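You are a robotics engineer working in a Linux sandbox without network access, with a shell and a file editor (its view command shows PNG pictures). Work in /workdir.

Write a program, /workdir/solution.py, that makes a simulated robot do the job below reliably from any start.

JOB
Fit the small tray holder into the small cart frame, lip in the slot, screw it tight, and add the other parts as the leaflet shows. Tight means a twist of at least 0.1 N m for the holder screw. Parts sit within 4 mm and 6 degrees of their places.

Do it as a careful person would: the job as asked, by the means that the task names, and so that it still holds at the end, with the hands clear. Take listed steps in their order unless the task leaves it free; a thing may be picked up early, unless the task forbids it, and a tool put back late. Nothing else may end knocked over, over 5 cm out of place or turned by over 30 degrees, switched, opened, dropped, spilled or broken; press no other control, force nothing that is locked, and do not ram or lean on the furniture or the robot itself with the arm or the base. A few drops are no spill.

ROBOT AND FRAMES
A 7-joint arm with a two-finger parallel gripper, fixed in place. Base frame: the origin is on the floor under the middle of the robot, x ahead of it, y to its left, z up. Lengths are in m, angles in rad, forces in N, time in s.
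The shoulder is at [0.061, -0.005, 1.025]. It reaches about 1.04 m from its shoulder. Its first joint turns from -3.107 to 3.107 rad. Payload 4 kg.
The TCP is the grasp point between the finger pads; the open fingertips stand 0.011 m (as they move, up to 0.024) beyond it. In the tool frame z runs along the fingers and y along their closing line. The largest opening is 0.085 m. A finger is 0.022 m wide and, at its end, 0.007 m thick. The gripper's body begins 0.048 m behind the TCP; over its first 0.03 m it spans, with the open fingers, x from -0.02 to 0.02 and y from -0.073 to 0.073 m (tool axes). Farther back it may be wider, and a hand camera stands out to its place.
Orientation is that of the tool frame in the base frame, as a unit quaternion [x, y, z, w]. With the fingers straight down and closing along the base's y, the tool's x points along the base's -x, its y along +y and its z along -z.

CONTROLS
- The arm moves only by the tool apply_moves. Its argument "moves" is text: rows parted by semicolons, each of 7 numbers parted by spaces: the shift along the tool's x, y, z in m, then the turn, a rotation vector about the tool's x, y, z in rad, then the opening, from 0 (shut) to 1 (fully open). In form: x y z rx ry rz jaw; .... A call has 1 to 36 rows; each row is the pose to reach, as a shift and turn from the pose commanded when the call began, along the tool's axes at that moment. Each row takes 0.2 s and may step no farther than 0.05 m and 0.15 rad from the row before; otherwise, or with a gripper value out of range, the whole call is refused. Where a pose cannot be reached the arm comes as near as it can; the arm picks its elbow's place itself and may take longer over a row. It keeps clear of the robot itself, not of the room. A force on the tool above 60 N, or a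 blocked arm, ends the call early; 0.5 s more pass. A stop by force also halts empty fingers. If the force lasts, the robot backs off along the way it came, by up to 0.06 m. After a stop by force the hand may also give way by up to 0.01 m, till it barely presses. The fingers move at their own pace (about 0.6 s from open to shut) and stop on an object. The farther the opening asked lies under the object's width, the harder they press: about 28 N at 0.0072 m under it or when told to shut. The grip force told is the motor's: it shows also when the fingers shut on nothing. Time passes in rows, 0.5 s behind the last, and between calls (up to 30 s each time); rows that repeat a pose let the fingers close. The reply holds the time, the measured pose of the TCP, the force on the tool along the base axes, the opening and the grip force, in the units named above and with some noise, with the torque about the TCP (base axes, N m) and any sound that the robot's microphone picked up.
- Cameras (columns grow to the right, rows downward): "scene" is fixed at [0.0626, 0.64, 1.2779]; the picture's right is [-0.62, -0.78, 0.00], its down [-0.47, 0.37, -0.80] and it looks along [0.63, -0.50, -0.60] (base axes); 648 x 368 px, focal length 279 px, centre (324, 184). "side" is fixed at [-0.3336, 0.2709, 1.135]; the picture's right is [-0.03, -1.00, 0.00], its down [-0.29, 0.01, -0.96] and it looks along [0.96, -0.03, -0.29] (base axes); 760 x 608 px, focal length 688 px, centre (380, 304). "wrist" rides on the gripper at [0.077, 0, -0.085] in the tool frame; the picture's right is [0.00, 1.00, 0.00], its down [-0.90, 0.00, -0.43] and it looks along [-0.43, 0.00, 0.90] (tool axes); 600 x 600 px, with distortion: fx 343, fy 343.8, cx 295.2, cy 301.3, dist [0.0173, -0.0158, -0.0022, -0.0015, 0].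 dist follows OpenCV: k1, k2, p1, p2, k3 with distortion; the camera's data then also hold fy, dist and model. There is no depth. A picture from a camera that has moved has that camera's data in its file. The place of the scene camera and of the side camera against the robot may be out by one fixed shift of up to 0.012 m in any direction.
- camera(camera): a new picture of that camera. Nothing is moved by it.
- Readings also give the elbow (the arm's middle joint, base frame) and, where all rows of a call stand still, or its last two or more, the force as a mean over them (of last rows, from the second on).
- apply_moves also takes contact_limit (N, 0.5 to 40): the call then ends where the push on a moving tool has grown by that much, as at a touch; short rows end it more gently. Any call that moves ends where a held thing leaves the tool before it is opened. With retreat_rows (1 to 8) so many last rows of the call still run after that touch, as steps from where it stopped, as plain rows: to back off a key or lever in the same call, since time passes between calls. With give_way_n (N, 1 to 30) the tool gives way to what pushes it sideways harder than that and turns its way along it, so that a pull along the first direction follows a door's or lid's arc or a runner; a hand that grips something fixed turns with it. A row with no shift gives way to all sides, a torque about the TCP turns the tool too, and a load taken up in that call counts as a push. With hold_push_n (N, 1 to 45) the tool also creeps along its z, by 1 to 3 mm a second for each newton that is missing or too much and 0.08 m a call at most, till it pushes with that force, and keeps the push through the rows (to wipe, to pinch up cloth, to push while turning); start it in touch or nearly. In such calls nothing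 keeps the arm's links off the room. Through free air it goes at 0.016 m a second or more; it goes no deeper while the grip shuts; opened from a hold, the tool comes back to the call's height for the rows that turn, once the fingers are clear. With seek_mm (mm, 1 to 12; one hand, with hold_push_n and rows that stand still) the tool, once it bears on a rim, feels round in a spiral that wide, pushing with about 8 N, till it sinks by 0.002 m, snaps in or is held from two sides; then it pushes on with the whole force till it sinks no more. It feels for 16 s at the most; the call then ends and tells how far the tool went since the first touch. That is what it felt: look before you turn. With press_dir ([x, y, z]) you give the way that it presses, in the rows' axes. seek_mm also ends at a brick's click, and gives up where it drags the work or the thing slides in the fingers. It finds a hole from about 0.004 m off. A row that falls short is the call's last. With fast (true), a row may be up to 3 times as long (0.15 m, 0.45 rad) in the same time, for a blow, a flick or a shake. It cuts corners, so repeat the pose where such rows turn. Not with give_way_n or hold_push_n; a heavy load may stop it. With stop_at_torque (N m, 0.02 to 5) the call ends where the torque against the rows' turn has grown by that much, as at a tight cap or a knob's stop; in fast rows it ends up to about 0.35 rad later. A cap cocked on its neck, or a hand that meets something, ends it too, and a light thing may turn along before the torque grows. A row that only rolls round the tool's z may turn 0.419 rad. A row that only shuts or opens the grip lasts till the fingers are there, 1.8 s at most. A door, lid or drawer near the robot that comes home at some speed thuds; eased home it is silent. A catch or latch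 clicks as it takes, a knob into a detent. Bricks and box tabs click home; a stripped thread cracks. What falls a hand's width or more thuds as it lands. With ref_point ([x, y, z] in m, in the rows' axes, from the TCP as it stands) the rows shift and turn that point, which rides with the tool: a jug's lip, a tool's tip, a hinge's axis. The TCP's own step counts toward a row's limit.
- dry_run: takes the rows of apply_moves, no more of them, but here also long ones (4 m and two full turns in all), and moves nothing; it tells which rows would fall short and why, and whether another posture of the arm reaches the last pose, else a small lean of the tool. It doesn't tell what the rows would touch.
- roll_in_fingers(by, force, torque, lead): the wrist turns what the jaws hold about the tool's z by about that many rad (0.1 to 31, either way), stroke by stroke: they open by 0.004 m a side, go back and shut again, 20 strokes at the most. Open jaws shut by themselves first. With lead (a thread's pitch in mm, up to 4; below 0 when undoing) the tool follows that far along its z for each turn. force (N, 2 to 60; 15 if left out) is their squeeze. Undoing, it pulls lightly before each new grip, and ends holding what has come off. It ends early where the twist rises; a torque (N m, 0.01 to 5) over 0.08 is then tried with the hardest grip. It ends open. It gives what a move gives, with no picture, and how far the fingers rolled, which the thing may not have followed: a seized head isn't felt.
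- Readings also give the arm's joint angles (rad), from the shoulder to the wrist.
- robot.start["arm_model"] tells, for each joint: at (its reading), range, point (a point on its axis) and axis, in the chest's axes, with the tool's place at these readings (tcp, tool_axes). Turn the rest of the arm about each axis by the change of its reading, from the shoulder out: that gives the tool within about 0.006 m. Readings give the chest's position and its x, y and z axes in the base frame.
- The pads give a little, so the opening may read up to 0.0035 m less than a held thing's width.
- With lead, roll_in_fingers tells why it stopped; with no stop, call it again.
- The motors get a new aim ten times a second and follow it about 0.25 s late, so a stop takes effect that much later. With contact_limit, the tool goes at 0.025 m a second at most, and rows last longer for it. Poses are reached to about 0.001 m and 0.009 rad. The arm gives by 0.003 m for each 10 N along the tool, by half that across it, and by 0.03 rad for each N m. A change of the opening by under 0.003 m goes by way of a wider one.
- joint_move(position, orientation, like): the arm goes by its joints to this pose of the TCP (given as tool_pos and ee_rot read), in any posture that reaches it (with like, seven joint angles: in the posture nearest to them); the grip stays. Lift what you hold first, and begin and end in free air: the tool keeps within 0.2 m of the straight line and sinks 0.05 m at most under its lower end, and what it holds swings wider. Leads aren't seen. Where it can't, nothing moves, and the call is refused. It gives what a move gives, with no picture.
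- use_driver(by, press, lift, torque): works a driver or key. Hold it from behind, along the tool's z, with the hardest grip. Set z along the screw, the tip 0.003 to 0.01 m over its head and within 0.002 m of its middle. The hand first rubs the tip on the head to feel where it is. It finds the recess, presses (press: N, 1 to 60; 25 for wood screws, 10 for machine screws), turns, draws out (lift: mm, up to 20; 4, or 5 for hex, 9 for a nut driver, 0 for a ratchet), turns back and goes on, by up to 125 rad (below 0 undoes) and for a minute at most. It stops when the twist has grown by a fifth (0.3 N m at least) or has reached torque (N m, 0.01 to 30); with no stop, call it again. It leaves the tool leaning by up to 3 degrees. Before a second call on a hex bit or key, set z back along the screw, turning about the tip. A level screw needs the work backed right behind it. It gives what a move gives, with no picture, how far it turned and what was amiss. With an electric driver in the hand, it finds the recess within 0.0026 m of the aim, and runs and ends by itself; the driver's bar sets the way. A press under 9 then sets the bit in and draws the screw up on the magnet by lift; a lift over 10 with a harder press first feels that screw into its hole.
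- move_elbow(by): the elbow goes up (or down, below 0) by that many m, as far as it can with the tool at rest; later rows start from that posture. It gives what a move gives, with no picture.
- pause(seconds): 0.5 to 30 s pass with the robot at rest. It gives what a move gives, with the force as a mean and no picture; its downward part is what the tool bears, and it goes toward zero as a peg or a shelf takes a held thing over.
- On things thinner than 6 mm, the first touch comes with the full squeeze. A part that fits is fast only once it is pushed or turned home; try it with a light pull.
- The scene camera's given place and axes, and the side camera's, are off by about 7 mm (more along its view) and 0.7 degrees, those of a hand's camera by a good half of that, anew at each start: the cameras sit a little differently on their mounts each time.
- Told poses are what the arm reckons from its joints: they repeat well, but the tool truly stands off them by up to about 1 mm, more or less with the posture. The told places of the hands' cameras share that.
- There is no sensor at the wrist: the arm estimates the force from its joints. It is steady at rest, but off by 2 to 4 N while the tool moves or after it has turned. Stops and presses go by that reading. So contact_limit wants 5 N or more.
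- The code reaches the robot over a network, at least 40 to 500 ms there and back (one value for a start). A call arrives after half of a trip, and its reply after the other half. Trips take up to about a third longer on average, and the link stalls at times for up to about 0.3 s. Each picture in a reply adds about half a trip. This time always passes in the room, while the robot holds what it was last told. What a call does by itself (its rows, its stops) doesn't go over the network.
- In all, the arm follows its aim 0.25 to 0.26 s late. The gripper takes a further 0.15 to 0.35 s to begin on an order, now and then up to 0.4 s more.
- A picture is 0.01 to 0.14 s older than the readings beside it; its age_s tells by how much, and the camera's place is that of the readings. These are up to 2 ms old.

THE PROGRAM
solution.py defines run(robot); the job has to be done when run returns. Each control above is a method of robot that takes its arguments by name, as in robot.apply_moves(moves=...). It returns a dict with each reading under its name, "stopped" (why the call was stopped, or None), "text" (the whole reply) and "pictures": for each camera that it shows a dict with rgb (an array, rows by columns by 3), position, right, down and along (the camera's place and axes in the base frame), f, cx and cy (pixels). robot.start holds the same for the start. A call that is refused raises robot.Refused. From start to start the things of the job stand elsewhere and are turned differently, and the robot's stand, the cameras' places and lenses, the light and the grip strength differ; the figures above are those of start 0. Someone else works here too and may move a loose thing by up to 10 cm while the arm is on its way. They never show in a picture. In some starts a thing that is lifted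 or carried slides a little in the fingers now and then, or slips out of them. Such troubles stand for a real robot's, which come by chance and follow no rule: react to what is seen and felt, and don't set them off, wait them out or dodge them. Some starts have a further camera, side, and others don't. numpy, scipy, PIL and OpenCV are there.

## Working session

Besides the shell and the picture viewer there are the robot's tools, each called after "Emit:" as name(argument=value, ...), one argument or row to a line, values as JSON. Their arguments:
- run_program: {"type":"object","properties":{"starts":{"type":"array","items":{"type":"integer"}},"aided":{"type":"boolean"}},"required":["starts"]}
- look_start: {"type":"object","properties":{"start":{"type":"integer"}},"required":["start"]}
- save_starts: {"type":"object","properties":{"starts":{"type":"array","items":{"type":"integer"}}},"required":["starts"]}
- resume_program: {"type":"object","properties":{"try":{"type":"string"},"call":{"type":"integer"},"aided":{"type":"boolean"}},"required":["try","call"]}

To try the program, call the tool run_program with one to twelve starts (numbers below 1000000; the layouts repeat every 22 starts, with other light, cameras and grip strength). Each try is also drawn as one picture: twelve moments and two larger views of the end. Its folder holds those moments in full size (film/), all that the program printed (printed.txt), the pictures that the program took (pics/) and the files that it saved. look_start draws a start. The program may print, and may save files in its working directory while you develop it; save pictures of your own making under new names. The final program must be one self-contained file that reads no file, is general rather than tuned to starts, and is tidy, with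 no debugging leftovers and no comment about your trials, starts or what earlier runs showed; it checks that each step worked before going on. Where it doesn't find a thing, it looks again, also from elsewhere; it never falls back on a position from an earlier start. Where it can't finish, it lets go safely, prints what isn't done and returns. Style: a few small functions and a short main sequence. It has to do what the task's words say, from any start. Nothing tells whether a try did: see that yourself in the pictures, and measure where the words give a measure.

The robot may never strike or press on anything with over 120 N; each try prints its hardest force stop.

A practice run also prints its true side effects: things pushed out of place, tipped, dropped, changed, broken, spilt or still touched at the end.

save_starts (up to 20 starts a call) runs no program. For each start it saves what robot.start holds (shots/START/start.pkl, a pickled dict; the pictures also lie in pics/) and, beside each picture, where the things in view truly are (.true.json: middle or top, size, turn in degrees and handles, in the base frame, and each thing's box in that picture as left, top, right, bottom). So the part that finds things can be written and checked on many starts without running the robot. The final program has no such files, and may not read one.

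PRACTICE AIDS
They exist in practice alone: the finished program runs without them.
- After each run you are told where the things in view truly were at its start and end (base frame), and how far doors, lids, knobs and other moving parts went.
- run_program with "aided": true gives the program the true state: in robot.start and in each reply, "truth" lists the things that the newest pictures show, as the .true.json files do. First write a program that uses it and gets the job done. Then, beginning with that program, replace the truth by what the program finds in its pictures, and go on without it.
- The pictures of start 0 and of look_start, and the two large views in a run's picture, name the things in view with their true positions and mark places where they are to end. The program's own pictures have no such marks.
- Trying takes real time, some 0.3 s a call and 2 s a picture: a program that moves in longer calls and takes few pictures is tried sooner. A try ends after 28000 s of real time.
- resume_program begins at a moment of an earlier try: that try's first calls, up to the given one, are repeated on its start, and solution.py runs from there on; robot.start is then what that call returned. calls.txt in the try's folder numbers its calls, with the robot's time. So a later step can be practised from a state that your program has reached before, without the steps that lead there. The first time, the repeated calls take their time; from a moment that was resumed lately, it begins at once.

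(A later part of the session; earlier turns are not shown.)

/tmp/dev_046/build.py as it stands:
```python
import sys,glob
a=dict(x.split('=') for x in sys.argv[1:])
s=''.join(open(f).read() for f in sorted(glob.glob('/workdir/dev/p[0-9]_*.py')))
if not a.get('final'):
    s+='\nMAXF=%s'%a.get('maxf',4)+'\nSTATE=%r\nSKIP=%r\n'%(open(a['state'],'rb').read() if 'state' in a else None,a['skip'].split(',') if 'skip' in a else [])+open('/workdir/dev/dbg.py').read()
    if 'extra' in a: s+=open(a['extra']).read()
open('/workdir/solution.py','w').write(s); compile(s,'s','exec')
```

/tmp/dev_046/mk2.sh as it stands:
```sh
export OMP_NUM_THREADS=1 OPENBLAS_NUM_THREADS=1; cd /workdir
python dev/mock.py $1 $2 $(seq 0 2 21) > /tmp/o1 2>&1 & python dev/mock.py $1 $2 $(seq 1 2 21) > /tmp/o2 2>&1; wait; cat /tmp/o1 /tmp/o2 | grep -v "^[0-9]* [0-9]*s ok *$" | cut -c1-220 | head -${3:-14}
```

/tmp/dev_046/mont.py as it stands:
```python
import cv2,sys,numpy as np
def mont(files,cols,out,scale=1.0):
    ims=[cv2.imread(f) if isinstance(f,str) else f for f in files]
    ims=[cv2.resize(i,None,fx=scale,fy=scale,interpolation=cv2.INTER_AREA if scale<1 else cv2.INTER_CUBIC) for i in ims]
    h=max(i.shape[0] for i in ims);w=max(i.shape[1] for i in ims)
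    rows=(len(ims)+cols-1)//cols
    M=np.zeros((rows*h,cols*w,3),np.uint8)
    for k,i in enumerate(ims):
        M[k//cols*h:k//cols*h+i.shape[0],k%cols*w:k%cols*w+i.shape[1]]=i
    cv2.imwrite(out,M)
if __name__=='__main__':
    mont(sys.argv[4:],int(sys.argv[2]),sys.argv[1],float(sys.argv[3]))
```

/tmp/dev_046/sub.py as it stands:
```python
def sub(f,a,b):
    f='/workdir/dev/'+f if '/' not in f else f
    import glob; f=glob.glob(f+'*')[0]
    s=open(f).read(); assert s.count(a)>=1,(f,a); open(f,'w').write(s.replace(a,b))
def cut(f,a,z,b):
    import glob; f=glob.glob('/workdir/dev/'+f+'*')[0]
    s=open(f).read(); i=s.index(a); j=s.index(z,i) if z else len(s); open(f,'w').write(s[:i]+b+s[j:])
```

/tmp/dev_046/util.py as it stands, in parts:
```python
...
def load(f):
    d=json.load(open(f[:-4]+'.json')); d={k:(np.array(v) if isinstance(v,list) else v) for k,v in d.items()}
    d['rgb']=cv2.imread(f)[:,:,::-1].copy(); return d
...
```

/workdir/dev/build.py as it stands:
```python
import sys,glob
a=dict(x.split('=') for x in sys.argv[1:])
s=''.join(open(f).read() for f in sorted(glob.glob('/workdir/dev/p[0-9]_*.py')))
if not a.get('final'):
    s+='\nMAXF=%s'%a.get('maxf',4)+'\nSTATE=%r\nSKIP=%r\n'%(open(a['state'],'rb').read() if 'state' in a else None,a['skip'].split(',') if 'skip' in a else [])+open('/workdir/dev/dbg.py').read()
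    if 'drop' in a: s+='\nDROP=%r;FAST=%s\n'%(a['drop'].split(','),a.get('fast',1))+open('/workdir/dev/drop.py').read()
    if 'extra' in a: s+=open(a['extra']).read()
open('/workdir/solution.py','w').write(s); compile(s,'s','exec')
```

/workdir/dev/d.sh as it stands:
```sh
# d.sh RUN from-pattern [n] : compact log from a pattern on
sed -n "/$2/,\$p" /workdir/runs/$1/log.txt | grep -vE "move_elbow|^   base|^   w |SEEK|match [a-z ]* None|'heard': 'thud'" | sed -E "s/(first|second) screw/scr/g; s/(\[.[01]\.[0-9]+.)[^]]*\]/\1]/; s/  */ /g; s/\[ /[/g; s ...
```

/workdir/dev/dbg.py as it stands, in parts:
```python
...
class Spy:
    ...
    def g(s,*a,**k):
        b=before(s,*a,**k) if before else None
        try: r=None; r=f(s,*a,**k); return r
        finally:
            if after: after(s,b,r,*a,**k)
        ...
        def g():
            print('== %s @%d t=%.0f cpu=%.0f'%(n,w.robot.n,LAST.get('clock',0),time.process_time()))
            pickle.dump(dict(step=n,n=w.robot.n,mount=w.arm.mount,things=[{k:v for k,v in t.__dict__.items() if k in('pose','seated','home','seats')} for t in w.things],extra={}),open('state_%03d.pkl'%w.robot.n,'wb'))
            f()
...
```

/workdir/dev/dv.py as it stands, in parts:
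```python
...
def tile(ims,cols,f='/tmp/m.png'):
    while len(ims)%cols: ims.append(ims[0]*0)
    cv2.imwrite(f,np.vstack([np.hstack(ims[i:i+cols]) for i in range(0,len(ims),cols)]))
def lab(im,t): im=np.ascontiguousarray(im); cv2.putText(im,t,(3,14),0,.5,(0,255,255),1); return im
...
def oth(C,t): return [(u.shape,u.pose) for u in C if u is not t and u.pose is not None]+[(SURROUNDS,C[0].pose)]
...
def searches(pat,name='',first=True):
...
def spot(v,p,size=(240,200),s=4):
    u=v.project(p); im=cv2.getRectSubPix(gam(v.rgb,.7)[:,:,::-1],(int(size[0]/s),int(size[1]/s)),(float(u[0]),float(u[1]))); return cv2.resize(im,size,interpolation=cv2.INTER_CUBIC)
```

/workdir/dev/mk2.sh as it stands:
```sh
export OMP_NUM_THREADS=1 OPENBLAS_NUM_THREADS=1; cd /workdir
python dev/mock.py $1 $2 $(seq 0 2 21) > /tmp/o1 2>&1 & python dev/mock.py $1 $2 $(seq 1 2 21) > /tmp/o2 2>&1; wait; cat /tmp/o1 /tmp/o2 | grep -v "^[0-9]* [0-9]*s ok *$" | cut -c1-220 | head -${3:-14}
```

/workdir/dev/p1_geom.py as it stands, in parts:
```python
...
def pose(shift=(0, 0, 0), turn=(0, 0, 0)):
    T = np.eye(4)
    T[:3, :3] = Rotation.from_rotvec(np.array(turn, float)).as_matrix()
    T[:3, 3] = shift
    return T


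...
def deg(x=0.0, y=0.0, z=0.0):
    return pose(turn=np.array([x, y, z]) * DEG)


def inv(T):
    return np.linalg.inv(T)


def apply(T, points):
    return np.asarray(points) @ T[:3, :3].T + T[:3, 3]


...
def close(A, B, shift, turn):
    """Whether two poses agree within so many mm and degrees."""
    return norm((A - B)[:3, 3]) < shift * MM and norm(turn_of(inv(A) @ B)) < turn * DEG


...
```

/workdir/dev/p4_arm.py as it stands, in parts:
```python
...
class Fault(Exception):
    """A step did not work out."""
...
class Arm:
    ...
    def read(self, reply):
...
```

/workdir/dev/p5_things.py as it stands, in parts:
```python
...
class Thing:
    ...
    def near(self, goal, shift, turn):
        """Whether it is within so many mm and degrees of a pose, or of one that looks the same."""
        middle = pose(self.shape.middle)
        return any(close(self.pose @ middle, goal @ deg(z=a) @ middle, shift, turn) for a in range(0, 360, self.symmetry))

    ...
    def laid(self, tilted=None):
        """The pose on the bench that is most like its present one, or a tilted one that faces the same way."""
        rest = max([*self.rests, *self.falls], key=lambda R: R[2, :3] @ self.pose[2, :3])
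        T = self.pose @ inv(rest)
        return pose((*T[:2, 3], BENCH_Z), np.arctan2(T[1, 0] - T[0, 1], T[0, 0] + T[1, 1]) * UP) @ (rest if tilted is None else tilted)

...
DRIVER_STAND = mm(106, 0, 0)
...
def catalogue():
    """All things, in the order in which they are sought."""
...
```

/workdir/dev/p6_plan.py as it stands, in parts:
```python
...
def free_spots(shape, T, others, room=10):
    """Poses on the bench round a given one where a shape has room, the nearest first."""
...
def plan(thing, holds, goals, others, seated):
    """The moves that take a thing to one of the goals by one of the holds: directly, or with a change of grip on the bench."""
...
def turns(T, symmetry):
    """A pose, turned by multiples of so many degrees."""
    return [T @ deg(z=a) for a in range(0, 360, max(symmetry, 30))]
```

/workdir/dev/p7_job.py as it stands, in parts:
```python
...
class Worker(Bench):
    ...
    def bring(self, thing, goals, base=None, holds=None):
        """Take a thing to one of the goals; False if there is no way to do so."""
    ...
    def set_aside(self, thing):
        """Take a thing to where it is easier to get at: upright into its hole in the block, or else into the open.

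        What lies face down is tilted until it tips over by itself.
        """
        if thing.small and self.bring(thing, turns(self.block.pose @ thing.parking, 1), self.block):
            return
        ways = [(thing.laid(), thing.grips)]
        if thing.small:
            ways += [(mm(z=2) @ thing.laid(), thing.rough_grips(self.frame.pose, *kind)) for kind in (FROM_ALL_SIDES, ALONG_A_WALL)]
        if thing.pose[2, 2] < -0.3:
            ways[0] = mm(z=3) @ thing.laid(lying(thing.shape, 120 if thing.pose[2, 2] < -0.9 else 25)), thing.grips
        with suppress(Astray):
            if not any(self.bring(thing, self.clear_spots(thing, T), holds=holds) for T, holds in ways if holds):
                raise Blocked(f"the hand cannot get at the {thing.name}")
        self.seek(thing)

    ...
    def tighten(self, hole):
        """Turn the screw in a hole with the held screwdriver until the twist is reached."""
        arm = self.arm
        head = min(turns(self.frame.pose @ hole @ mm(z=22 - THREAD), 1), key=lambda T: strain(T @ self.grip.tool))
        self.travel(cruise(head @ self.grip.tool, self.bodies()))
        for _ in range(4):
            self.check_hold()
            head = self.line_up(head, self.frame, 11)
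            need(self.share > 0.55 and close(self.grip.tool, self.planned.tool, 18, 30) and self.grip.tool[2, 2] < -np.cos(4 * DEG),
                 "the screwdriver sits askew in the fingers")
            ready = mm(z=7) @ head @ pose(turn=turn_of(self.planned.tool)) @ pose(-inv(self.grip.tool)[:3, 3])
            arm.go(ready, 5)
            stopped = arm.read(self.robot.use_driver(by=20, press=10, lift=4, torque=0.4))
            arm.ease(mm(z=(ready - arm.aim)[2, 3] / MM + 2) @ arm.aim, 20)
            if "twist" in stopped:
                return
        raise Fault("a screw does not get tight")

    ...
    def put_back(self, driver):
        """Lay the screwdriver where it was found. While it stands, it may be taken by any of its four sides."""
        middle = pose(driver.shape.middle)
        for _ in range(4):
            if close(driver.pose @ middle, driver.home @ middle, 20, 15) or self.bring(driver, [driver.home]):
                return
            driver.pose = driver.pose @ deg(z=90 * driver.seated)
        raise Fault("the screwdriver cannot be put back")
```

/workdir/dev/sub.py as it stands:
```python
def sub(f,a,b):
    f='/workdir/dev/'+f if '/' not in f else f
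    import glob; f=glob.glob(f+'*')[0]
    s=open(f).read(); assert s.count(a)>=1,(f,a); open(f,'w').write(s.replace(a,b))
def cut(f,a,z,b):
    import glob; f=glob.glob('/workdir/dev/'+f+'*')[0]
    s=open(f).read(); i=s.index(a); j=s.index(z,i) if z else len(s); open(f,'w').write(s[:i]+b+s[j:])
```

View /tmp/m.png

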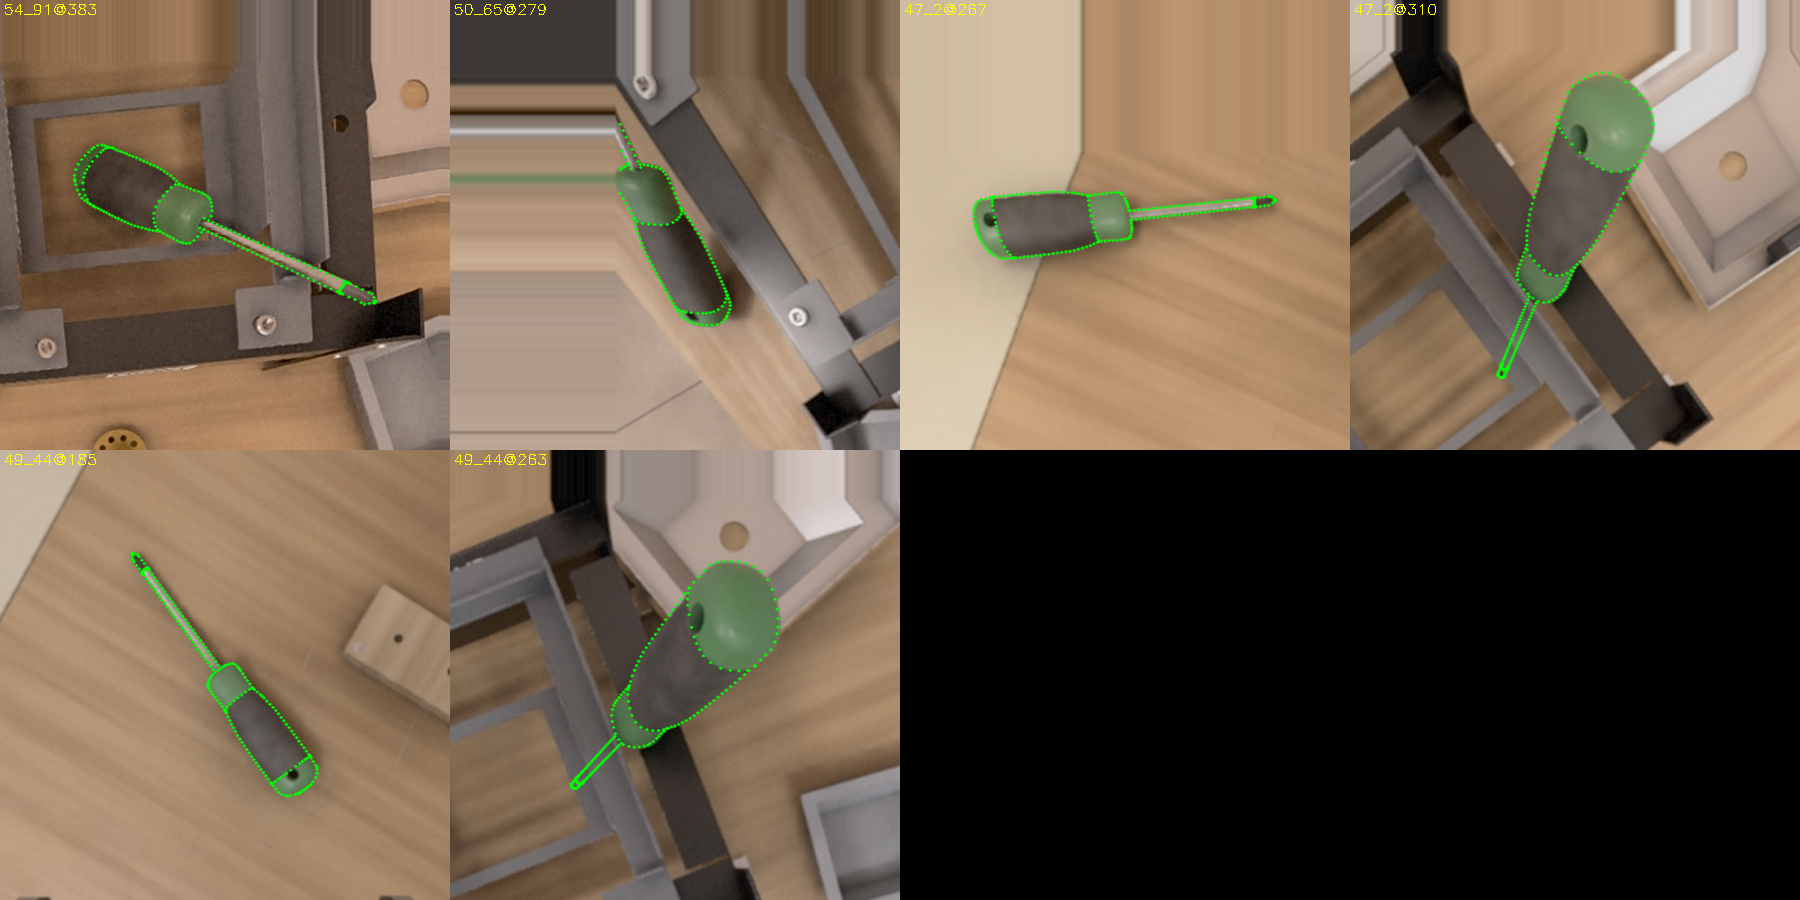

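```bash
cd /workdir && cat > /tmp/e.py <<'E'
exec(open('/workdir/dev/sub.py').read())
sub('p7','        if thing.pose[2, 2] < -0.3:\n','        if thing.pose[2, 2] < -0.3 and thing is not self.driver:\n')
cut('p7','        for _ in range(4):\n            if close(driver.pose @ middle','        raise Fault("the screwdriver cannot be put back")','''        for tries in range(6):
            if close(driver.pose @ middle, driver.home @ middle, 20, 15) or self.bring(driver, [driver.home]):
                return
            if driver.seated and tries < 4:
                driver.pose = driver.pose @ deg(z=90)
            else:
                self.set_aside(driver)
''')
E
python /tmp/e.py; cat > /tmp/t.py <<'E'
exec(open('/workdir/dev/dv.py').read())
for tag,P in pickle.load(open('/tmp/drv.pkl','rb')):
    C=catalogue()
    for t,T in zip(C,P): t.pose=T
    t=C[7]; F=C[0].pose; O=oth(C,t); t.seated=t.near(F@DRIVER_STAND,24,40); t0=time.time()
    a=plan(t,[g for g in t.grips if not g.cost],turns(F@DRIVER_STAND,1),O,True)
    S=list(islice((U for U in free_spots(t.shape,t.laid(),O,18) if abs(apply(inv(F),U[:3,3])[:2]).max()>.126),60))
    b=plan(t,t.grips,S,O,False)
    print(tag,t.seated,[round(m.cost) for m in a],[round(m.cost) for m in b],round(time.time()-t0))
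E
python /tmp/t.py
```

```text
54_91@383 False [105, 92] [88] 3
50_65@279 False [62, 97] [55] 2
47_2@267 False [94] [4] 1
47_2@310 True [44] [66] 1
49_44@185 False [89] [1] 0
49_44@263 True [37] [64] 1
```

```bash
cd /workdir && python dev/build.py maxf=1 && sh dev/mk2.sh 2>&1 | tail -8 | cut -c1-250; python dev/build.py maxf=20
```

```text
16 46s ['Stopped: the hand cannot get at the second screw. Not done: '] ['@18 the hand cannot get at the second screw']  [-49.2 122.3   0. ] y-0 t0.0 
5 12s ok  ['hit@63', 'hit@64'] 
7 16s ok  ['reach@164', 'reach@170'] 
```

Emit:
run_program(
  starts=[112,113,114,115,116,117,118,119,120,121,122,123],
  aided=true,
)

```text
start 112: the program ran to its end; ended at 499 s after 115 calls; force stops 0; side effects: none; picture: runs/058_start112/film.png
truly, at the start (base frame, m): small tray holder middle [0.331, 0.285, 0.769], turned -41.0 degrees; grease cup middle [0.521, 0.148, 0.755], turned 139.0 degrees; foil insert middle [0.802, -0.247, 0.756], turned -121.0 degrees; small drip tray middle [0.779, -0.035, 0.763], turned -48.0 degrees; drain strainer middle [0.655, 0.148, 0.754], turned 74.0 degrees; holder screw middle [0.506, 0.255, 0.751], turned 135.0 degrees; holder screw middle [0.514, 0.289, 0.751], turned -80.0 degrees; hose clip middle [0.417, 0.392, 0.749], turned 66.0 degrees
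truly, at the end (base frame, m): small tray holder middle [0.331, 0.285, 0.769], turned -41.0 degrees; grease cup middle [0.53, 0.087, 0.755], turned 138.0 degrees; foil insert middle [0.802, -0.247, 0.756], turned -121.0 degrees; small drip tray middle [0.779, -0.035, 0.763], turned -48.0 degrees; drain strainer middle [0.516, 0.375, 0.761], turned 136.0 degrees; holder screw middle [0.506, 0.255, 0.751], turned 135.0 degrees; holder screw middle [0.514, 0.289, 0.751], turned -80.0 degrees; hose clip middle [0.417, 0.392, 0.749], turned 66.0 degrees
END calls 115 ['@60 the grease cup is not where it was', '@68 the hand cannot get at the grease cup', '@75 the hand cannot get at the grease cup', '@83 the hand cannot get at the grease cup', '@91 the hand cannot get at the grease cup', '@99 the hand cannot get at the grease cup', '@106 the hand cannot get at the grease cup', '@114 the hand cannot get at the grease cup']

start 113: the program ran to its end; ended at 1390 s after 469 calls; force stops 0; side effects: none; picture: runs/058_start113/film.png
truly, at the start (base frame, m): small tray holder middle [0.48, -0.155, 0.769], turned -130.0 degrees; grease cup middle [0.086, -0.446, 0.755], turned 150.0 degrees; foil insert middle [-0.016, -0.617, 0.756], turned 131.0 degrees; small drip tray middle [0.224, -0.612, 0.763], turned 139.0 degrees; drain strainer middle [0.224, -0.287, 0.754], turned 119.0 degrees; holder screw middle [0.418, -0.379, 0.751], turned 159.0 degrees; holder screw middle [0.804, -0.347, 0.751], turned 142.0 degrees; hose clip middle [0.326, -0.354, 0.757], turned 76.0 degrees
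truly, at the end (base frame, m): small tray holder middle [0.334, -0.411, 0.816], turned -135.0 degrees; grease cup middle [0.334, -0.415, 0.776], turned 45.0 degrees; foil insert middle [0.215, -0.579, 0.771], turned 111.0 degrees; small drip tray middle [0.224, -0.612, 0.763], turned 139.0 degrees; drain strainer middle [0.224, -0.287, 0.754], turned 119.0 degrees; holder screw middle [0.223, -0.385, 0.82], turned 39.0 degrees; holder screw middle [0.305, -0.303, 0.82], turned 57.0 degrees; hose clip middle [0.587, -0.303, 0.762], turned 163.0 degrees; grease catcher leaflet middle [0.561, -0.602, 0.873], turned -128.0 degrees
END calls 469 ['@326 the grease cup is not where it was', '@364 the foil insert left the fingers', '@468 the foil insert is not to be seen']

start 114: the program ran to its end; ended at 1308 s after 429 calls; force stops 0; side effects: none; picture: runs/058_start114/film.png
truly, at the start (base frame, m): small tray holder middle [0.573, 0.07, 0.769], turned -89.0 degrees; grease cup middle [0.461, -0.251, 0.755], turned -79.0 degrees; foil insert middle [0.519, -0.562, 0.756], turned -109.0 degrees; small drip tray middle [0.699, -0.527, 0.763], turned -87.0 degrees; drain strainer middle [0.478, -0.063, 0.754], turned -55.0 degrees; holder screw middle [0.794, -0.074, 0.751], turned 134.0 degrees; holder screw middle [0.707, 0.203, 0.751], turned 43.0 degrees; hose clip middle [0.577, -0.222, 0.757], turned -122.0 degrees
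truly, at the end (base frame, m): small tray holder middle [0.627, -0.205, 0.816], turned -90.0 degrees; grease cup middle [0.631, -0.206, 0.776], turned -90.0 degrees; foil insert middle [0.631, -0.206, 0.779], turned -90.0 degrees; small drip tray middle [0.631, -0.206, 0.83], turned -90.0 degrees; drain strainer middle [0.631, -0.206, 0.816], turned -58.0 degrees; holder screw middle [0.53, -0.148, 0.82], turned 177.0 degrees; holder screw middle [0.53, -0.264, 0.82], turned -28.0 degrees; hose clip middle [0.629, -0.312, 0.834], turned 91.0 degrees
END calls 429 ['@278 the screwdriver does not sit as it should', '@305 the screwdriver does not sit as it should']

start 115: the program ran to its end; ended at 1228 s after 437 calls; force stops 0; side effects: none; picture: runs/058_start115/film.png
truly, at the start (base frame, m): small tray holder middle [0.482, 0.101, 0.769], turned -166.0 degrees; grease cup middle [0.396, -0.292, 0.755], turned 109.0 degrees; foil insert middle [0.439, -0.527, 0.756], turned -156.0 degrees; small drip tray middle [0.638, -0.425, 0.763], turned -134.0 degrees; drain strainer middle [0.744, -0.053, 0.754], turned 73.0 degrees; holder screw middle [0.575, -0.224, 0.751], turned 175.0 degrees; hose clip middle [0.733, -0.171, 0.757], turned 101.0 degrees
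truly, at the end (base frame, m): small tray holder middle [0.577, -0.156, 0.816], turned -91.0 degrees; grease cup middle [0.579, -0.157, 0.776], turned 90.0 degrees; foil insert middle [0.58, -0.157, 0.779], turned 89.0 degrees; small drip tray middle [0.581, -0.157, 0.83], turned -90.0 degrees; drain strainer middle [0.581, -0.157, 0.816], turned 71.0 degrees; holder screw middle [0.48, -0.214, 0.82], turned -132.0 degrees; holder screw middle [0.48, -0.098, 0.82], turned 41.0 degrees; hose clip middle [0.579, -0.262, 0.834], turned -90.0 degrees
END calls 437 ['@79 the tray holder is not where it was']

start 116: the program ran to its end; ended at 2424 s after 997 calls; force stops 0; side effects: none; picture: runs/058_start116/film.png
truly, at the start (base frame, m): small tray holder middle [0.446, 0.131, 0.769], turned -93.0 degrees; grease cup middle [0.512, -0.182, 0.755], turned 147.0 degrees; foil insert middle [0.394, -0.623, 0.756], turned -63.0 degrees; small drip tray middle [0.58, -0.512, 0.763], turned 9.0 degrees; drain strainer middle [0.719, 0.171, 0.754], turned -150.0 degrees; holder screw middle [0.721, 0.243, 0.751], turned -109.0 degrees; hose clip middle [0.678, -0.012, 0.757], turned 158.0 degrees
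truly, at the end (base frame, m): small tray holder middle [0.526, -0.156, 0.816], turned -91.0 degrees; grease cup middle [0.383, -0.475, 0.755], turned -153.0 degrees; foil insert middle [0.394, -0.623, 0.756], turned -63.0 degrees; small drip tray middle [0.58, -0.512, 0.763], turned 9.0 degrees; drain strainer middle [0.719, 0.171, 0.754], turned -150.0 degrees; holder screw middle [0.43, -0.098, 0.82], turned -12.0 degrees; holder screw middle [0.327, -0.159, 0.751], turned 105.0 degrees; hose clip middle [0.678, -0.012, 0.757], turned 158.0 degrees
END calls 997 ['@137 the second screw left the fingers', '@172 the hand cannot get at the second screw', '@388 the held thing fell', '@389 the second screw left the fingers', '@408 the fingers missed the second screw', '@611 the hand cannot get at the second screw', '@772 stopped in row 1: the held thing left the tool; the commande', '@773 the second screw left the fingers', '@835 the second screw does not sit as it should', '@870 the hand cannot get at the second screw', '@995 the hand cannot get at the second screw']

start 117: the program ran to its end; ended at 1469 s after 478 calls; force stops 0; side effects: none; picture: runs/058_start117/film.png
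truly, at the start (base frame, m): small tray holder middle [0.337, -0.144, 0.769], turned -87.0 degrees; grease cup middle [0.303, -0.65, 0.755], turned 65.0 degrees; foil insert middle [0.304, -0.828, 0.756], turned 102.0 degrees; small drip tray middle [0.532, -0.684, 0.763], turned 55.0 degrees; drain strainer middle [0.393, -0.465, 0.754], turned 7.0 degrees; holder screw middle [0.513, -0.405, 0.751], turned 123.0 degrees; holder screw middle [0.604, 0.032, 0.751], turned -74.0 degrees; hose clip middle [0.358, -0.361, 0.757], turned -158.0 degrees; cross screwdriver middle [0.458, 0.046, 0.755], turned -4.0 degrees
truly, at the end (base frame, m): small tray holder middle [0.427, -0.405, 0.816], turned -90.0 degrees; grease cup middle [0.43, -0.406, 0.776], turned 90.0 degrees; foil insert middle [0.429, -0.405, 0.779], turned 90.0 degrees; small drip tray middle [0.431, -0.405, 0.83], turned -90.0 degrees; drain strainer middle [0.43, -0.406, 0.816], turned 64.0 degrees; holder screw middle [0.33, -0.464, 0.82], turned 25.0 degrees; holder screw middle [0.33, -0.348, 0.82], turned -118.0 degrees; hose clip middle [0.429, -0.512, 0.834], turned -90.0 degrees
END calls 478 []

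start 118: the program ran to its end; ended at 1323 s after 467 calls; force stops 0; side effects: none; picture: runs/058_start118/film.png
truly, at the start (base frame, m): small tray holder middle [0.126, 0.472, 0.769], turned 70.0 degrees; grease cup middle [0.339, 0.337, 0.755], turned 150.0 degrees; foil insert middle [0.447, 0.098, 0.756], turned -152.0 degrees; small drip tray middle [0.627, 0.177, 0.763], turned 117.0 degrees; drain strainer middle [0.207, 0.787, 0.754], turned -117.0 degrees; holder screw middle [0.395, 0.423, 0.751], turned 65.0 degrees; holder screw middle [0.351, 0.447, 0.751], turned 25.0 degrees; hose clip middle [0.318, 0.666, 0.749], turned 73.0 degrees; grease catcher leaflet middle [0.603, 0.586, 0.873], turned -51.0 degrees
truly, at the end (base frame, m): small tray holder middle [0.376, 0.369, 0.816], turned -45.0 degrees; grease cup middle [0.378, 0.372, 0.776], turned -45.0 degrees; foil insert middle [0.378, 0.371, 0.779], turned -45.0 degrees; small drip tray middle [0.379, 0.372, 0.83], turned -45.0 degrees; drain strainer middle [0.378, 0.373, 0.816], turned -148.0 degrees; holder screw middle [0.35, 0.259, 0.82], turned 21.0 degrees; holder screw middle [0.268, 0.341, 0.82], turned -72.0 degrees; hose clip middle [0.454, 0.295, 0.834], turned -45.0 degrees; grease catcher leaflet middle [0.603, 0.586, 0.873], turned -51.0 degrees
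END calls 467 []

start 119: the program ran to its end; ended at 1285 s after 422 calls; force stops 0; side effects: none; picture: runs/058_start119/film.png
truly, at the start (base frame, m): small tray holder middle [0.395, 0.023, 0.769], turned -90.0 degrees; grease cup middle [0.337, -0.465, 0.755], turned -168.0 degrees; foil insert middle [0.422, -0.684, 0.756], turned -38.0 degrees; small drip tray middle [0.557, -0.435, 0.763], turned -22.0 degrees; drain strainer middle [0.546, 0.238, 0.754], turned -71.0 degrees; holder screw middle [0.5, -0.29, 0.751], turned -144.0 degrees; hose clip middle [0.517, -0.228, 0.757], turned -58.0 degrees
truly, at the end (base frame, m): small tray holder middle [0.477, -0.205, 0.816], turned -90.0 degrees; grease cup middle [0.48, -0.206, 0.776], turned 90.0 degrees; foil insert middle [0.48, -0.205, 0.779], turned -90.0 degrees; small drip tray middle [0.481, -0.205, 0.83], turned -90.0 degrees; drain strainer middle [0.481, -0.205, 0.816], turned -134.0 degrees; holder screw middle [0.38, -0.264, 0.82], turned -94.0 degrees; hose clip middle [0.479, -0.312, 0.834], turned 90.0 degrees; grease catcher leaflet middle [0.788, -0.278, 0.873], turned -91.0 degrees
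END calls 422 ['@227 the screwdriver sits askew in the fingers']

start 120: the program ran to its end; ended at 1025 s after 365 calls; force stops 0; side effects: none; picture: runs/058_start120/film.png
truly, at the start (base frame, m): small tray holder middle [0.406, 0.334, 0.769], turned -85.0 degrees; grease cup middle [0.37, -0.215, 0.755], turned 115.0 degrees; foil insert middle [0.32, -0.361, 0.756], turned -65.0 degrees; small drip tray middle [0.575, -0.264, 0.763], turned 178.0 degrees; drain strainer middle [0.622, 0.126, 0.754], turned 5.0 degrees; holder screw middle [0.327, 0.092, 0.751], turned 14.0 degrees; holder screw middle [0.488, 0.088, 0.751], turned 43.0 degrees; hose clip middle [0.745, 0.313, 0.757], turned 63.0 degrees; grease catcher leaflet middle [0.818, 0.044, 0.873], turned -90.0 degrees
truly, at the end (base frame, m): small tray holder middle [0.475, 0.045, 0.816], turned -90.0 degrees; grease cup middle [0.479, 0.043, 0.776], turned -90.0 degrees; foil insert middle [0.479, 0.044, 0.779], turned 90.0 degrees; small drip tray middle [0.479, 0.045, 0.83], turned -90.0 degrees; drain strainer middle [0.479, 0.045, 0.816], turned 7.0 degrees; holder screw middle [0.38, 0.102, 0.82], turned 0.0 degrees; holder screw middle [0.38, -0.014, 0.82], turned -61.0 degrees; hose clip middle [0.479, -0.062, 0.834], turned -90.0 degrees; grease catcher leaflet middle [0.818, 0.044, 0.873], turned -90.0 degrees
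END calls 365 []

start 121: the program ran to its end; ended at 1166 s after 407 calls; force stops 0; side effects: none; picture: runs/058_start121/film.png
truly, at the start (base frame, m): small tray holder middle [0.478, 0.202, 0.769], turned -72.0 degrees; grease cup middle [0.428, -0.336, 0.755], turned -102.0 degrees; foil insert middle [0.602, -0.455, 0.756], turned -52.0 degrees; small drip tray middle [0.64, -0.282, 0.763], turned 170.0 degrees; drain strainer middle [0.636, -0.12, 0.754], turned -115.0 degrees; holder screw middle [0.645, -0.07, 0.751], turned 107.0 degrees; holder screw middle [0.775, 0.294, 0.751], turned -115.0 degrees; hose clip middle [0.636, 0.257, 0.757], turned 27.0 degrees
truly, at the end (base frame, m): small tray holder middle [0.576, -0.056, 0.816], turned -91.0 degrees; grease cup middle [0.58, -0.057, 0.776], turned -91.0 degrees; foil insert middle [0.581, -0.057, 0.779], turned -90.0 degrees; small drip tray middle [0.581, -0.055, 0.83], turned -90.0 degrees; drain strainer middle [0.58, -0.056, 0.816], turned -89.0 degrees; holder screw middle [0.48, -0.114, 0.82], turned 66.0 degrees; holder screw middle [0.48, 0.002, 0.82], turned 168.0 degrees; hose clip middle [0.579, -0.162, 0.834], turned -90.0 degrees
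END calls 407 ['@321 the fingers missed the drip tray']

start 122: the program ran to its end; ended at 1369 s after 449 calls; force stops 0; side effects: none; picture: runs/058_start122/film.png
truly, at the start (base frame, m): small tray holder middle [0.445, 0.185, 0.769], turned 87.0 degrees; grease cup middle [0.545, -0.139, 0.755], turned 151.0 degrees; foil insert middle [0.538, -0.561, 0.756], turned -97.0 degrees; small drip tray middle [0.458, -0.354, 0.763], turned -153.0 degrees; drain strainer middle [0.538, 0.046, 0.754], turned -108.0 degrees; holder screw middle [0.513, -0.046, 0.751], turned -127.0 degrees; holder screw middle [0.755, 0.229, 0.751], turned 50.0 degrees
truly, at the end (base frame, m): small tray holder middle [0.527, -0.105, 0.816], turned -90.0 degrees; grease cup middle [0.531, -0.106, 0.776], turned -90.0 degrees; foil insert middle [0.53, -0.105, 0.779], turned -90.0 degrees; small drip tray middle [0.531, -0.105, 0.83], turned -90.0 degrees; drain strainer middle [0.531, -0.105, 0.816], turned 162.0 degrees; holder screw middle [0.43, -0.164, 0.82], turned -20.0 degrees; hose clip middle [0.529, -0.212, 0.834], turned -90.0 degrees; grease catcher leaflet middle [0.862, -0.09, 0.873], turned -87.0 degrees
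END calls 449 []

start 123: the program ran to its end; ended at 1130 s after 358 calls; force stops 0; side effects: none; picture: runs/058_start123/film.png
truly, at the start (base frame, m): small tray holder middle [0.429, 0.17, 0.769], turned -99.0 degrees; grease cup middle [0.39, -0.352, 0.755], turned 111.0 degrees; foil insert middle [0.388, -0.53, 0.756], turned 151.0 degrees; small drip tray middle [0.628, -0.449, 0.763], turned 37.0 degrees; drain strainer middle [0.696, 0.019, 0.754], turned 121.0 degrees; holder screw middle [0.499, -0.063, 0.751], turned -177.0 degrees; holder screw middle [0.572, 0.08, 0.751], turned 92.0 degrees; hose clip middle [0.683, 0.283, 0.757], turned 109.0 degrees; cross screwdriver middle [0.467, 0.324, 0.755], turned -10.0 degrees
truly, at the end (base frame, m): small tray holder middle [0.527, -0.105, 0.816], turned -90.0 degrees; grease cup middle [0.53, -0.107, 0.776], turned 90.0 degrees; foil insert middle [0.531, -0.107, 0.779], turned 90.0 degrees; small drip tray middle [0.53, -0.106, 0.83], turned -90.0 degrees; drain strainer middle [0.53, -0.106, 0.816], turned 91.0 degrees; holder screw middle [0.43, -0.164, 0.82], turned 11.0 degrees; hose clip middle [0.529, -0.212, 0.834], turned -91.0 degrees; grease catcher leaflet middle [0.854, -0.17, 0.873], turned -90.0 degrees
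END calls 358 []
```

```bash
cd /workdir; sh dev/d.sh 058_start112 '== clear' 22 150; echo; sh dev/d.sh 058_start113 '== lay in' 14 170; cat > /tmp/t.py <<'E'
exec(open('/workdir/dev/dv.py').read())
ims=[]
for r,n in (('058_start112','cup'),('058_start113','foil'),('058_start116','screw')):
  for c in searches(r,n)[:1 if n!='screw' else 9]:
    V=c.views(); print(c.tag,None if c.p is None else (apply(inv(c.F),c.p)*1000).round(),c.tr and c.tr['tilt'])
    if c.p is None: continue
    for v in V[:3 if n!='screw' else 1]: ims.append(lab(spot(v,c.p,(360,300),1.3 if n!='screw' else 2),c.tag))
tile(ims,6)
E
python /tmp/t.py
```

```text
== clear the frame @39 t=80 cpu=20
 @39 pick strainer [51] y1 t0 [-29 -0 10] w 14
 @42 confirm strainer 0.90 [51 38 0] y-2 t0 TRUE d[1 0 0] t0
 @49 hold strainer w14 [0.99] [-0 0 0 0 0 -0] TRUE d[1 1 -0] t0
 @49 over [-206 100 7] y60 t0 [5 -0 11]
 @51 hold strainer w14 [0.99] [0 -0 -0 -0 -0 -0] TRUE d[0 1 0] t1
 release at [-206 99 6] y60 t0.3
 @56 confirm strainer 1.00 [-206 100 7] y58 t0 TRUE d[1 1 0] t0
 @57 pick grease cup [-43 -55 0] y4 t0 [35 0 -0] w 9
 @60 confirm grease cup 0.17 [-43 -55 0] y4 t0 TRUE d[51 -37 0] t0
 @60 FAULT the grease cup is not where it was 
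 match grease cup [6 -92 0] y-177 t0 0.89/0.61 TRUE d[1] t0
 match grease cup [6 -92 0] y-177 t0 0.89/0.61 TRUE d[1] t0
 @68 FAULT the hand cannot get at the grease cup 
 match grease cup [6 -92 0] y-177 t0 0.92/0.60 TRUE d[1] t0
 match grease cup [6 -92 0] y-177 t0 0.92/0.60 TRUE d[1] t0
 @75 FAULT the hand cannot get at the grease cup 
 match grease cup [6 -92 0] y-177 t0 0.93/0.60 TRUE d[1] t0
 match grease cup [6 -92 0] y-177 t0 0.93/0.60 TRUE d[1] t0
 @83 FAULT the hand cannot get at the grease cup 
 match grease cup [6 -92 0] y-177 t0 0.93/0.60 TRUE d[1] t0
 match grease cup [6 -92 0] y-177 t0 0.93/0.60 TRUE d[1] t0

== lay in the foil insert @354 t=1092 cpu=55
 @354 pick foil insert [391 -103 0] y86 t0 [48 0 -0] w 77
 @357 confirm foil insert 0.99 [391 -103 0] y86 t0 TRUE d[-0 -0 -0] t0
 @364 FAULT the foil insert left the fingers 
 @364 hold foil insert w76 [0.10] [0 0 -0 0 -0 -0] TRUE d[200 31 -107] t18
 @468 FAULT the foil insert is not to be seen 
Stopped: the foil insert is not to be seen. Not done: lay in the foil insert, lay on the drip tray, put in the strainer, push in the hose clip.
END calls 469 cpu 81 [@326 the grease cup is not where it was, @364 the foil insert left the fingers, @468 the foil insert is not to be seen]
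58_112@68 [  8. -93.  15.] 0
58_113@372 [201.  32.  31.] 18
58_116@146 [  13. -107.   96.] 180
58_116@172 [  12. -145.   11.] 180
58_116@211 [   9. -183.   11.] 180
58_116@380 [   7. -183.   11.] 180
58_116@737 None None
58_116@763 [   5. -181.   11.] 180
58_116@843 [   5. -164.   11.] 180
58_116@936 [   2. -199.   11.] 180
58_116@995 [   3. -202.   11.] 180
```

View /tmp/m.png

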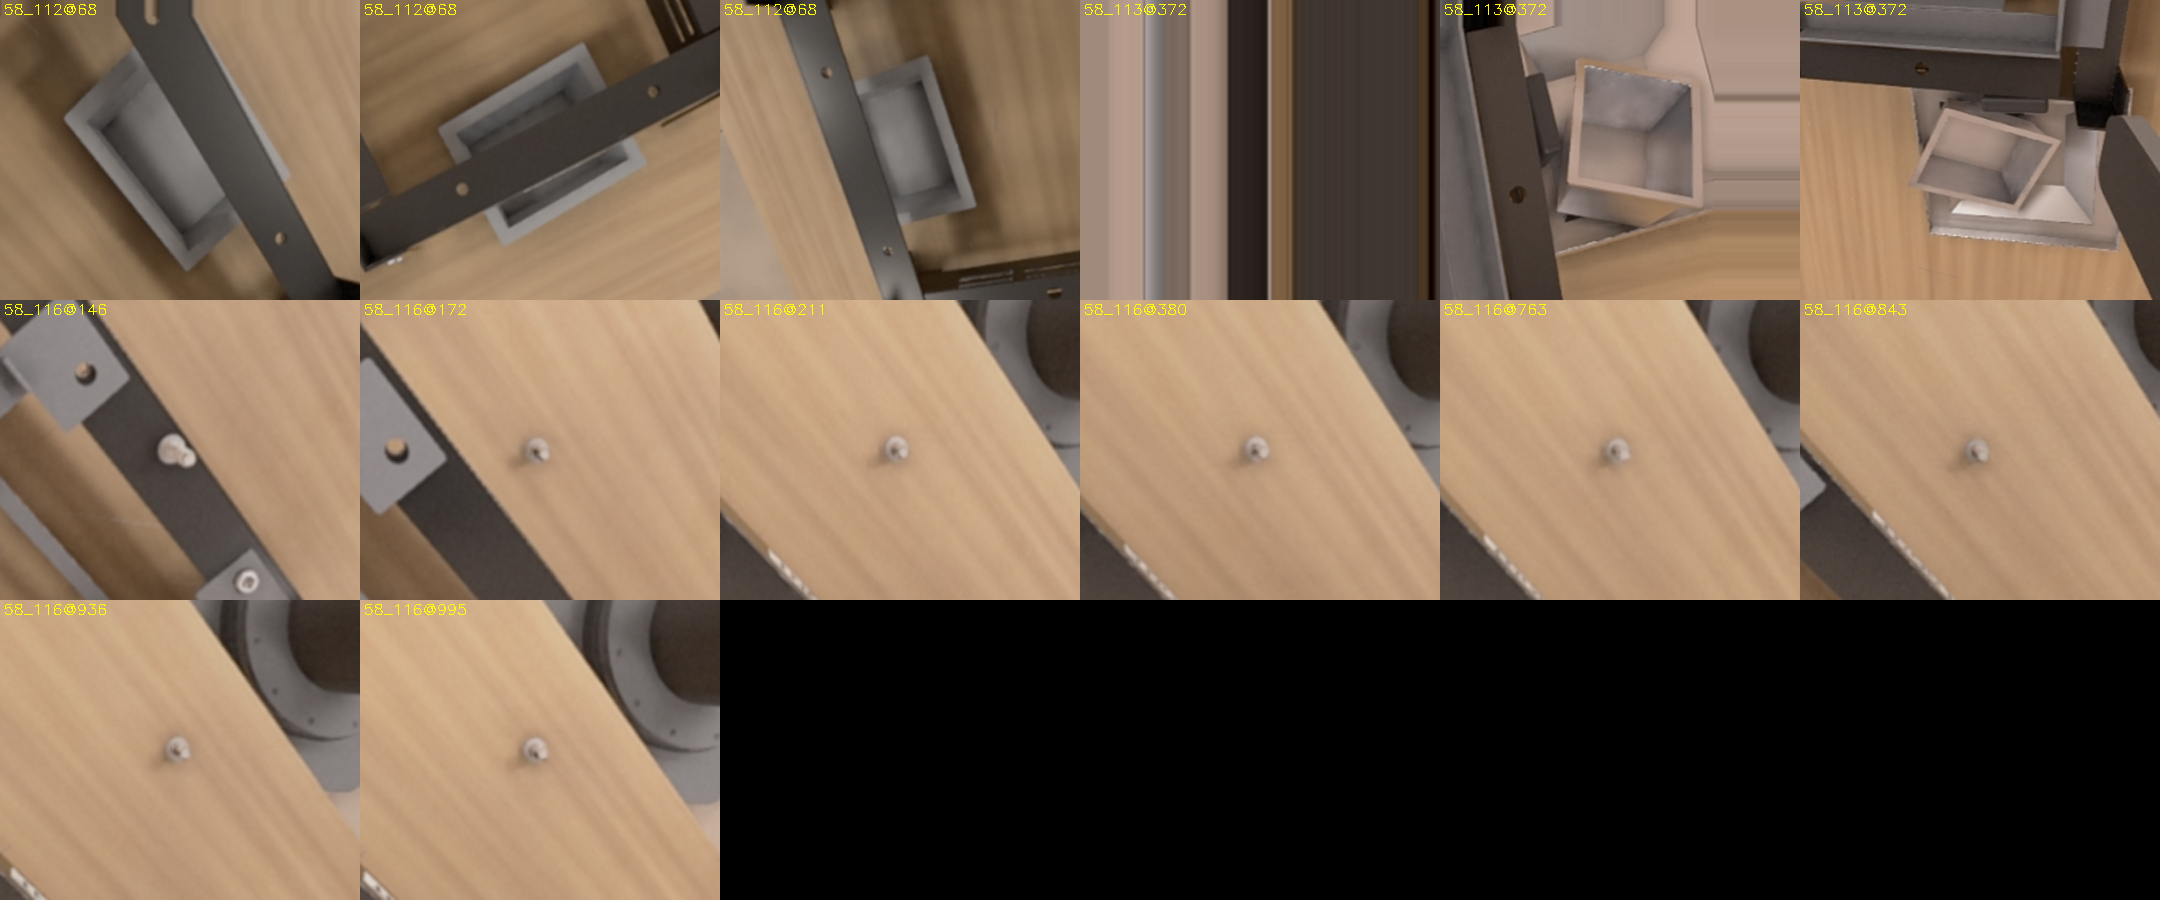

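```bash
cd /workdir && sh dev/d.sh 058_start116 '@137 FAULT' 400 140 | grep -vE "confirm|^ release" | uniq | head -70
```

```text
 @137 FAULT the scr left the fingers 
 @137 hold scr w2 [0.41] [0 -0 0 0 0 -0] TRUE d[-0 -1 54] t4
 match scr [12 -106 106] y-90 t2 0.88/0.22 alt [12 -110 70] y91 t12 0.86/0.22 TRUE d[0] t180
 @146 pick scr [12 -106 106] y60 t2 [-6 1 -2] w 5.7
 @157 hold scr w4 [0.92] [0 -0 0 -2 0 0] TRUE d[0 -0 0] t178
 @157 over [12 -145 22] y90 t0 [27 2 -0]
 @159 hold scr w4 [0.92] [-0 -0 -0 -1 0 -0] TRUE d[0 0 1] t177
 match scr [11 -144 22] y-90 t0 0.74/0.24 alt [56 -98 74] y-60 t0 0.31/0.60 TRUE d[0] t180
 match scr [49 -100 82] y90 t89 0.82/0.30 alt [11 -144 22] y-90 t0 0.74/0.24 TRUE d[-37 -55 -71] t180
 @172 FAULT the hand cannot get at the scr 
 match scr [11 -144 22] y-88 t0 0.79/0.28 alt [12 -142 0] y90 t0 0.61/0.28 TRUE d[0] t180
 @182 pick scr [11 -144 22] y62 t0 [27 0 -0] w 9.994533161742229
 @194 hold scr w4 [0.86] [-0 -0 -0 -0 0 -0] TRUE d[-0 -0 -0] t180
 @194 over [11 -183 24] y32 t0 [-0 0 0]
 @196 hold scr w4 [0.82] [-0 0 0 -3 1 0] TRUE d[-1 -0 0] t180
 match scr [9 -183 22] y-89 t0 0.77/0.25 alt [-2 -170 2] y-48 t80 0.76/0.23 TRUE d[0 0 0] t180
 @211 pick scr [9 -183 22] y61 t0 [0 0 0] w 5.7
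 @221 hold scr w4 [1.00] [0 -0 0 -1 -0 0] TRUE d[0 0 0] t180
 @221 over [9 -183 22] y91 t0 [31 1 0]
 @223 hold scr w4 [0.96] [-0 -0 0 -1 0 -0] TRUE d[0 -0 0] t179
 match scr [9 -183 22] y-87 t0 0.80/0.26 alt [-2 -170 2] y-48 t80 0.75/0.23 TRUE d[0] t180
 @237 pick scr [9 -183 22] y63 t0 [2 0 0] w 5.7
 @249 hold scr w4 [0.78] [0 -0 0 -1 0 -0] TRUE d[0 -0 0] t180
 @249 over [9 -183 22] y93 t0 [33 2 -0]
 @251 hold scr w4 [0.97] [-0 -0 -0 0 0 -0] TRUE d[0 0 0] t178
 match scr [9 -183 22] y-91 t0 0.73/0.25 alt [-2 -169 2] y-48 t80 0.75/0.23 TRUE d[0] t180
 @266 pick scr [9 -183 22] y59 t0 [-2 0 0] w 5.7
 @278 hold scr w4 [0.81] [0 -0 0 0 0 0] TRUE d[0 0 0] t180
 @278 over [9 -183 22] y89 t0 [28 -0 -0]
 @280 hold scr w4 [0.97] [0 -1 0 -4 0 0] TRUE d[0 0 0] t180
 match scr [8 -182 22] y-89 t0 0.80/0.25 alt [-3 -170 2] y-48 t80 0.76/0.23 TRUE d[0] t180
 @295 pick scr [8 -182 22] y61 t0 [-1 -0 -0] w 9.998531748354859
 @307 hold scr w4 [0.97] [0 -0 0 -0 0 -0] TRUE d[0 -0 -0] t180
 @307 over [9 -183 24] y61 t0 [-1 0 -0]
 @309 hold scr w4 [0.59] [-0 -0 -0 -2 0 0] TRUE d[0 -0 0] t180
 match scr [8 -183 22] y-86 t0 0.79/0.27 alt [-3 -170 2] y-48 t80 0.76/0.24 TRUE d[1 -0 0] t180
 @324 pick scr [8 -183 22] y64 t0 [3 0 0] w 5.7
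 @335 hold scr w4 [0.90] [0 -0 0 -0 0 0] TRUE d[0 0 0] t180
 @335 over [8 -183 22] y94 t0 [33 0 -0]
 @337 hold scr w4 [0.90] [0 -0 0 -2 0 0] TRUE d[0 0 0] t180
 match scr [7 -183 22] y-91 t0 0.83/0.27 alt [-3 -170 2] y-48 t80 0.75/0.24 TRUE d[0] t180
 @351 pick scr [7 -183 22] y59 t0 [-2 0 0] w 5.7
 @363 hold scr w4 [0.90] [0 -1 0 -3 0 0] TRUE d[1 0 0] t180
 @363 over [7 -183 22] y89 t0 [29 4 -0]
 @365 hold scr w4 [1.00] [0 -0 0 1 0 0] TRUE d[1 0 1] t176
 match scr [7 -183 22] y-87 t0 0.78/0.25 alt [-4 -170 2] y-48 t80 0.75/0.23 TRUE d[0 0 0] t180
 match scr [7 -183 22] y-87 t0 0.78/0.25 alt [60 -103 70] y-75 t58 0.89/0.30 TRUE d[0 0 0] t180
 @380 pick scr [7 -183 22] y63 t0 [2 0 0] w 5.7
 @388 apply_moves [6 -183 59] [1.1, -0.5, -1] 0 {stopped: the held thing left the tool; the commande}
 @388 FAULT the held thing fell 
 @389 FAULT the scr left the fingers 
 @389 hold scr w0 [0.00] [9 2 0 6 3 4] TRUE d[-4 -9 -25] t180
 match scr [7 -183 22] y-90 t0 0.77/0.27 alt [-4 -171 2] y-48 t80 0.76/0.24 TRUE d[1 -0 0] t180
 match scr [50 -99 79] y91 t83 0.80/0.30 alt [7 -183 22] y-90 t0 0.77/0.27 TRUE d[-107 -10 -1] t0
 @400 pick scr [50 -99 79] y91 t83 [-64 -14 3] w 23.002156219250445
 @408 FAULT the fingers missed the scr 
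 match scr [6 -183 22] y-89 t0 0.84/0.27 alt [3 -199 2] y78 t80 0.81/0.25 TRUE d[1] t180
 @417 pick scr [6 -183 22] y61 t0 [-0 0 0] w 5.7
 @428 hold scr w4 [0.86] [0 -1 0 -4 0 0] TRUE d[0 0 0] t180
 @428 over [6 -183 22] y91 t0 [31 4 -0]
 @430 hold scr w4 [1.00] [0 0 0 0 0 0] TRUE d[0 -0 0] t176
 @432 apply_moves [9 -183 33] [-2.0, 1.5, 0] 0.0044 {stopped: force
 match scr [6 -183 22] y-87 t0 0.74/0.26 alt [-4 -171 2] y-48 t80 0.75/0.23 TRUE d[0] t180
 match scr [6 -183 22] y-87 t0 0.74/0.26 alt [53 -105 63] y-56 t3 1.00/0.30 TRUE d[0] t180
 @444 pick scr [6 -183 22] y63 t0 [2 0 0] w 5.7
 @456 hold scr w4 [0.87] [0 -1 0 -2 0 0] TRUE d[0 -0 -0] t180
 @456 over [6 -183 22] y93 t0 [32 2 -0]
 @458 hold scr w4 [0.97] [0 -0 0 0 -0 0] TRUE d[0 -0 0] t178
 match scr [6 -182 22] y-89 t0 0.86/0.26 alt [-4 -169 2] y-48 t80 0.75/0.23 TRUE d[0] t180
 @473 pick scr [6 -182 22] y61 t0 [-0 0 0] w 5.7
```

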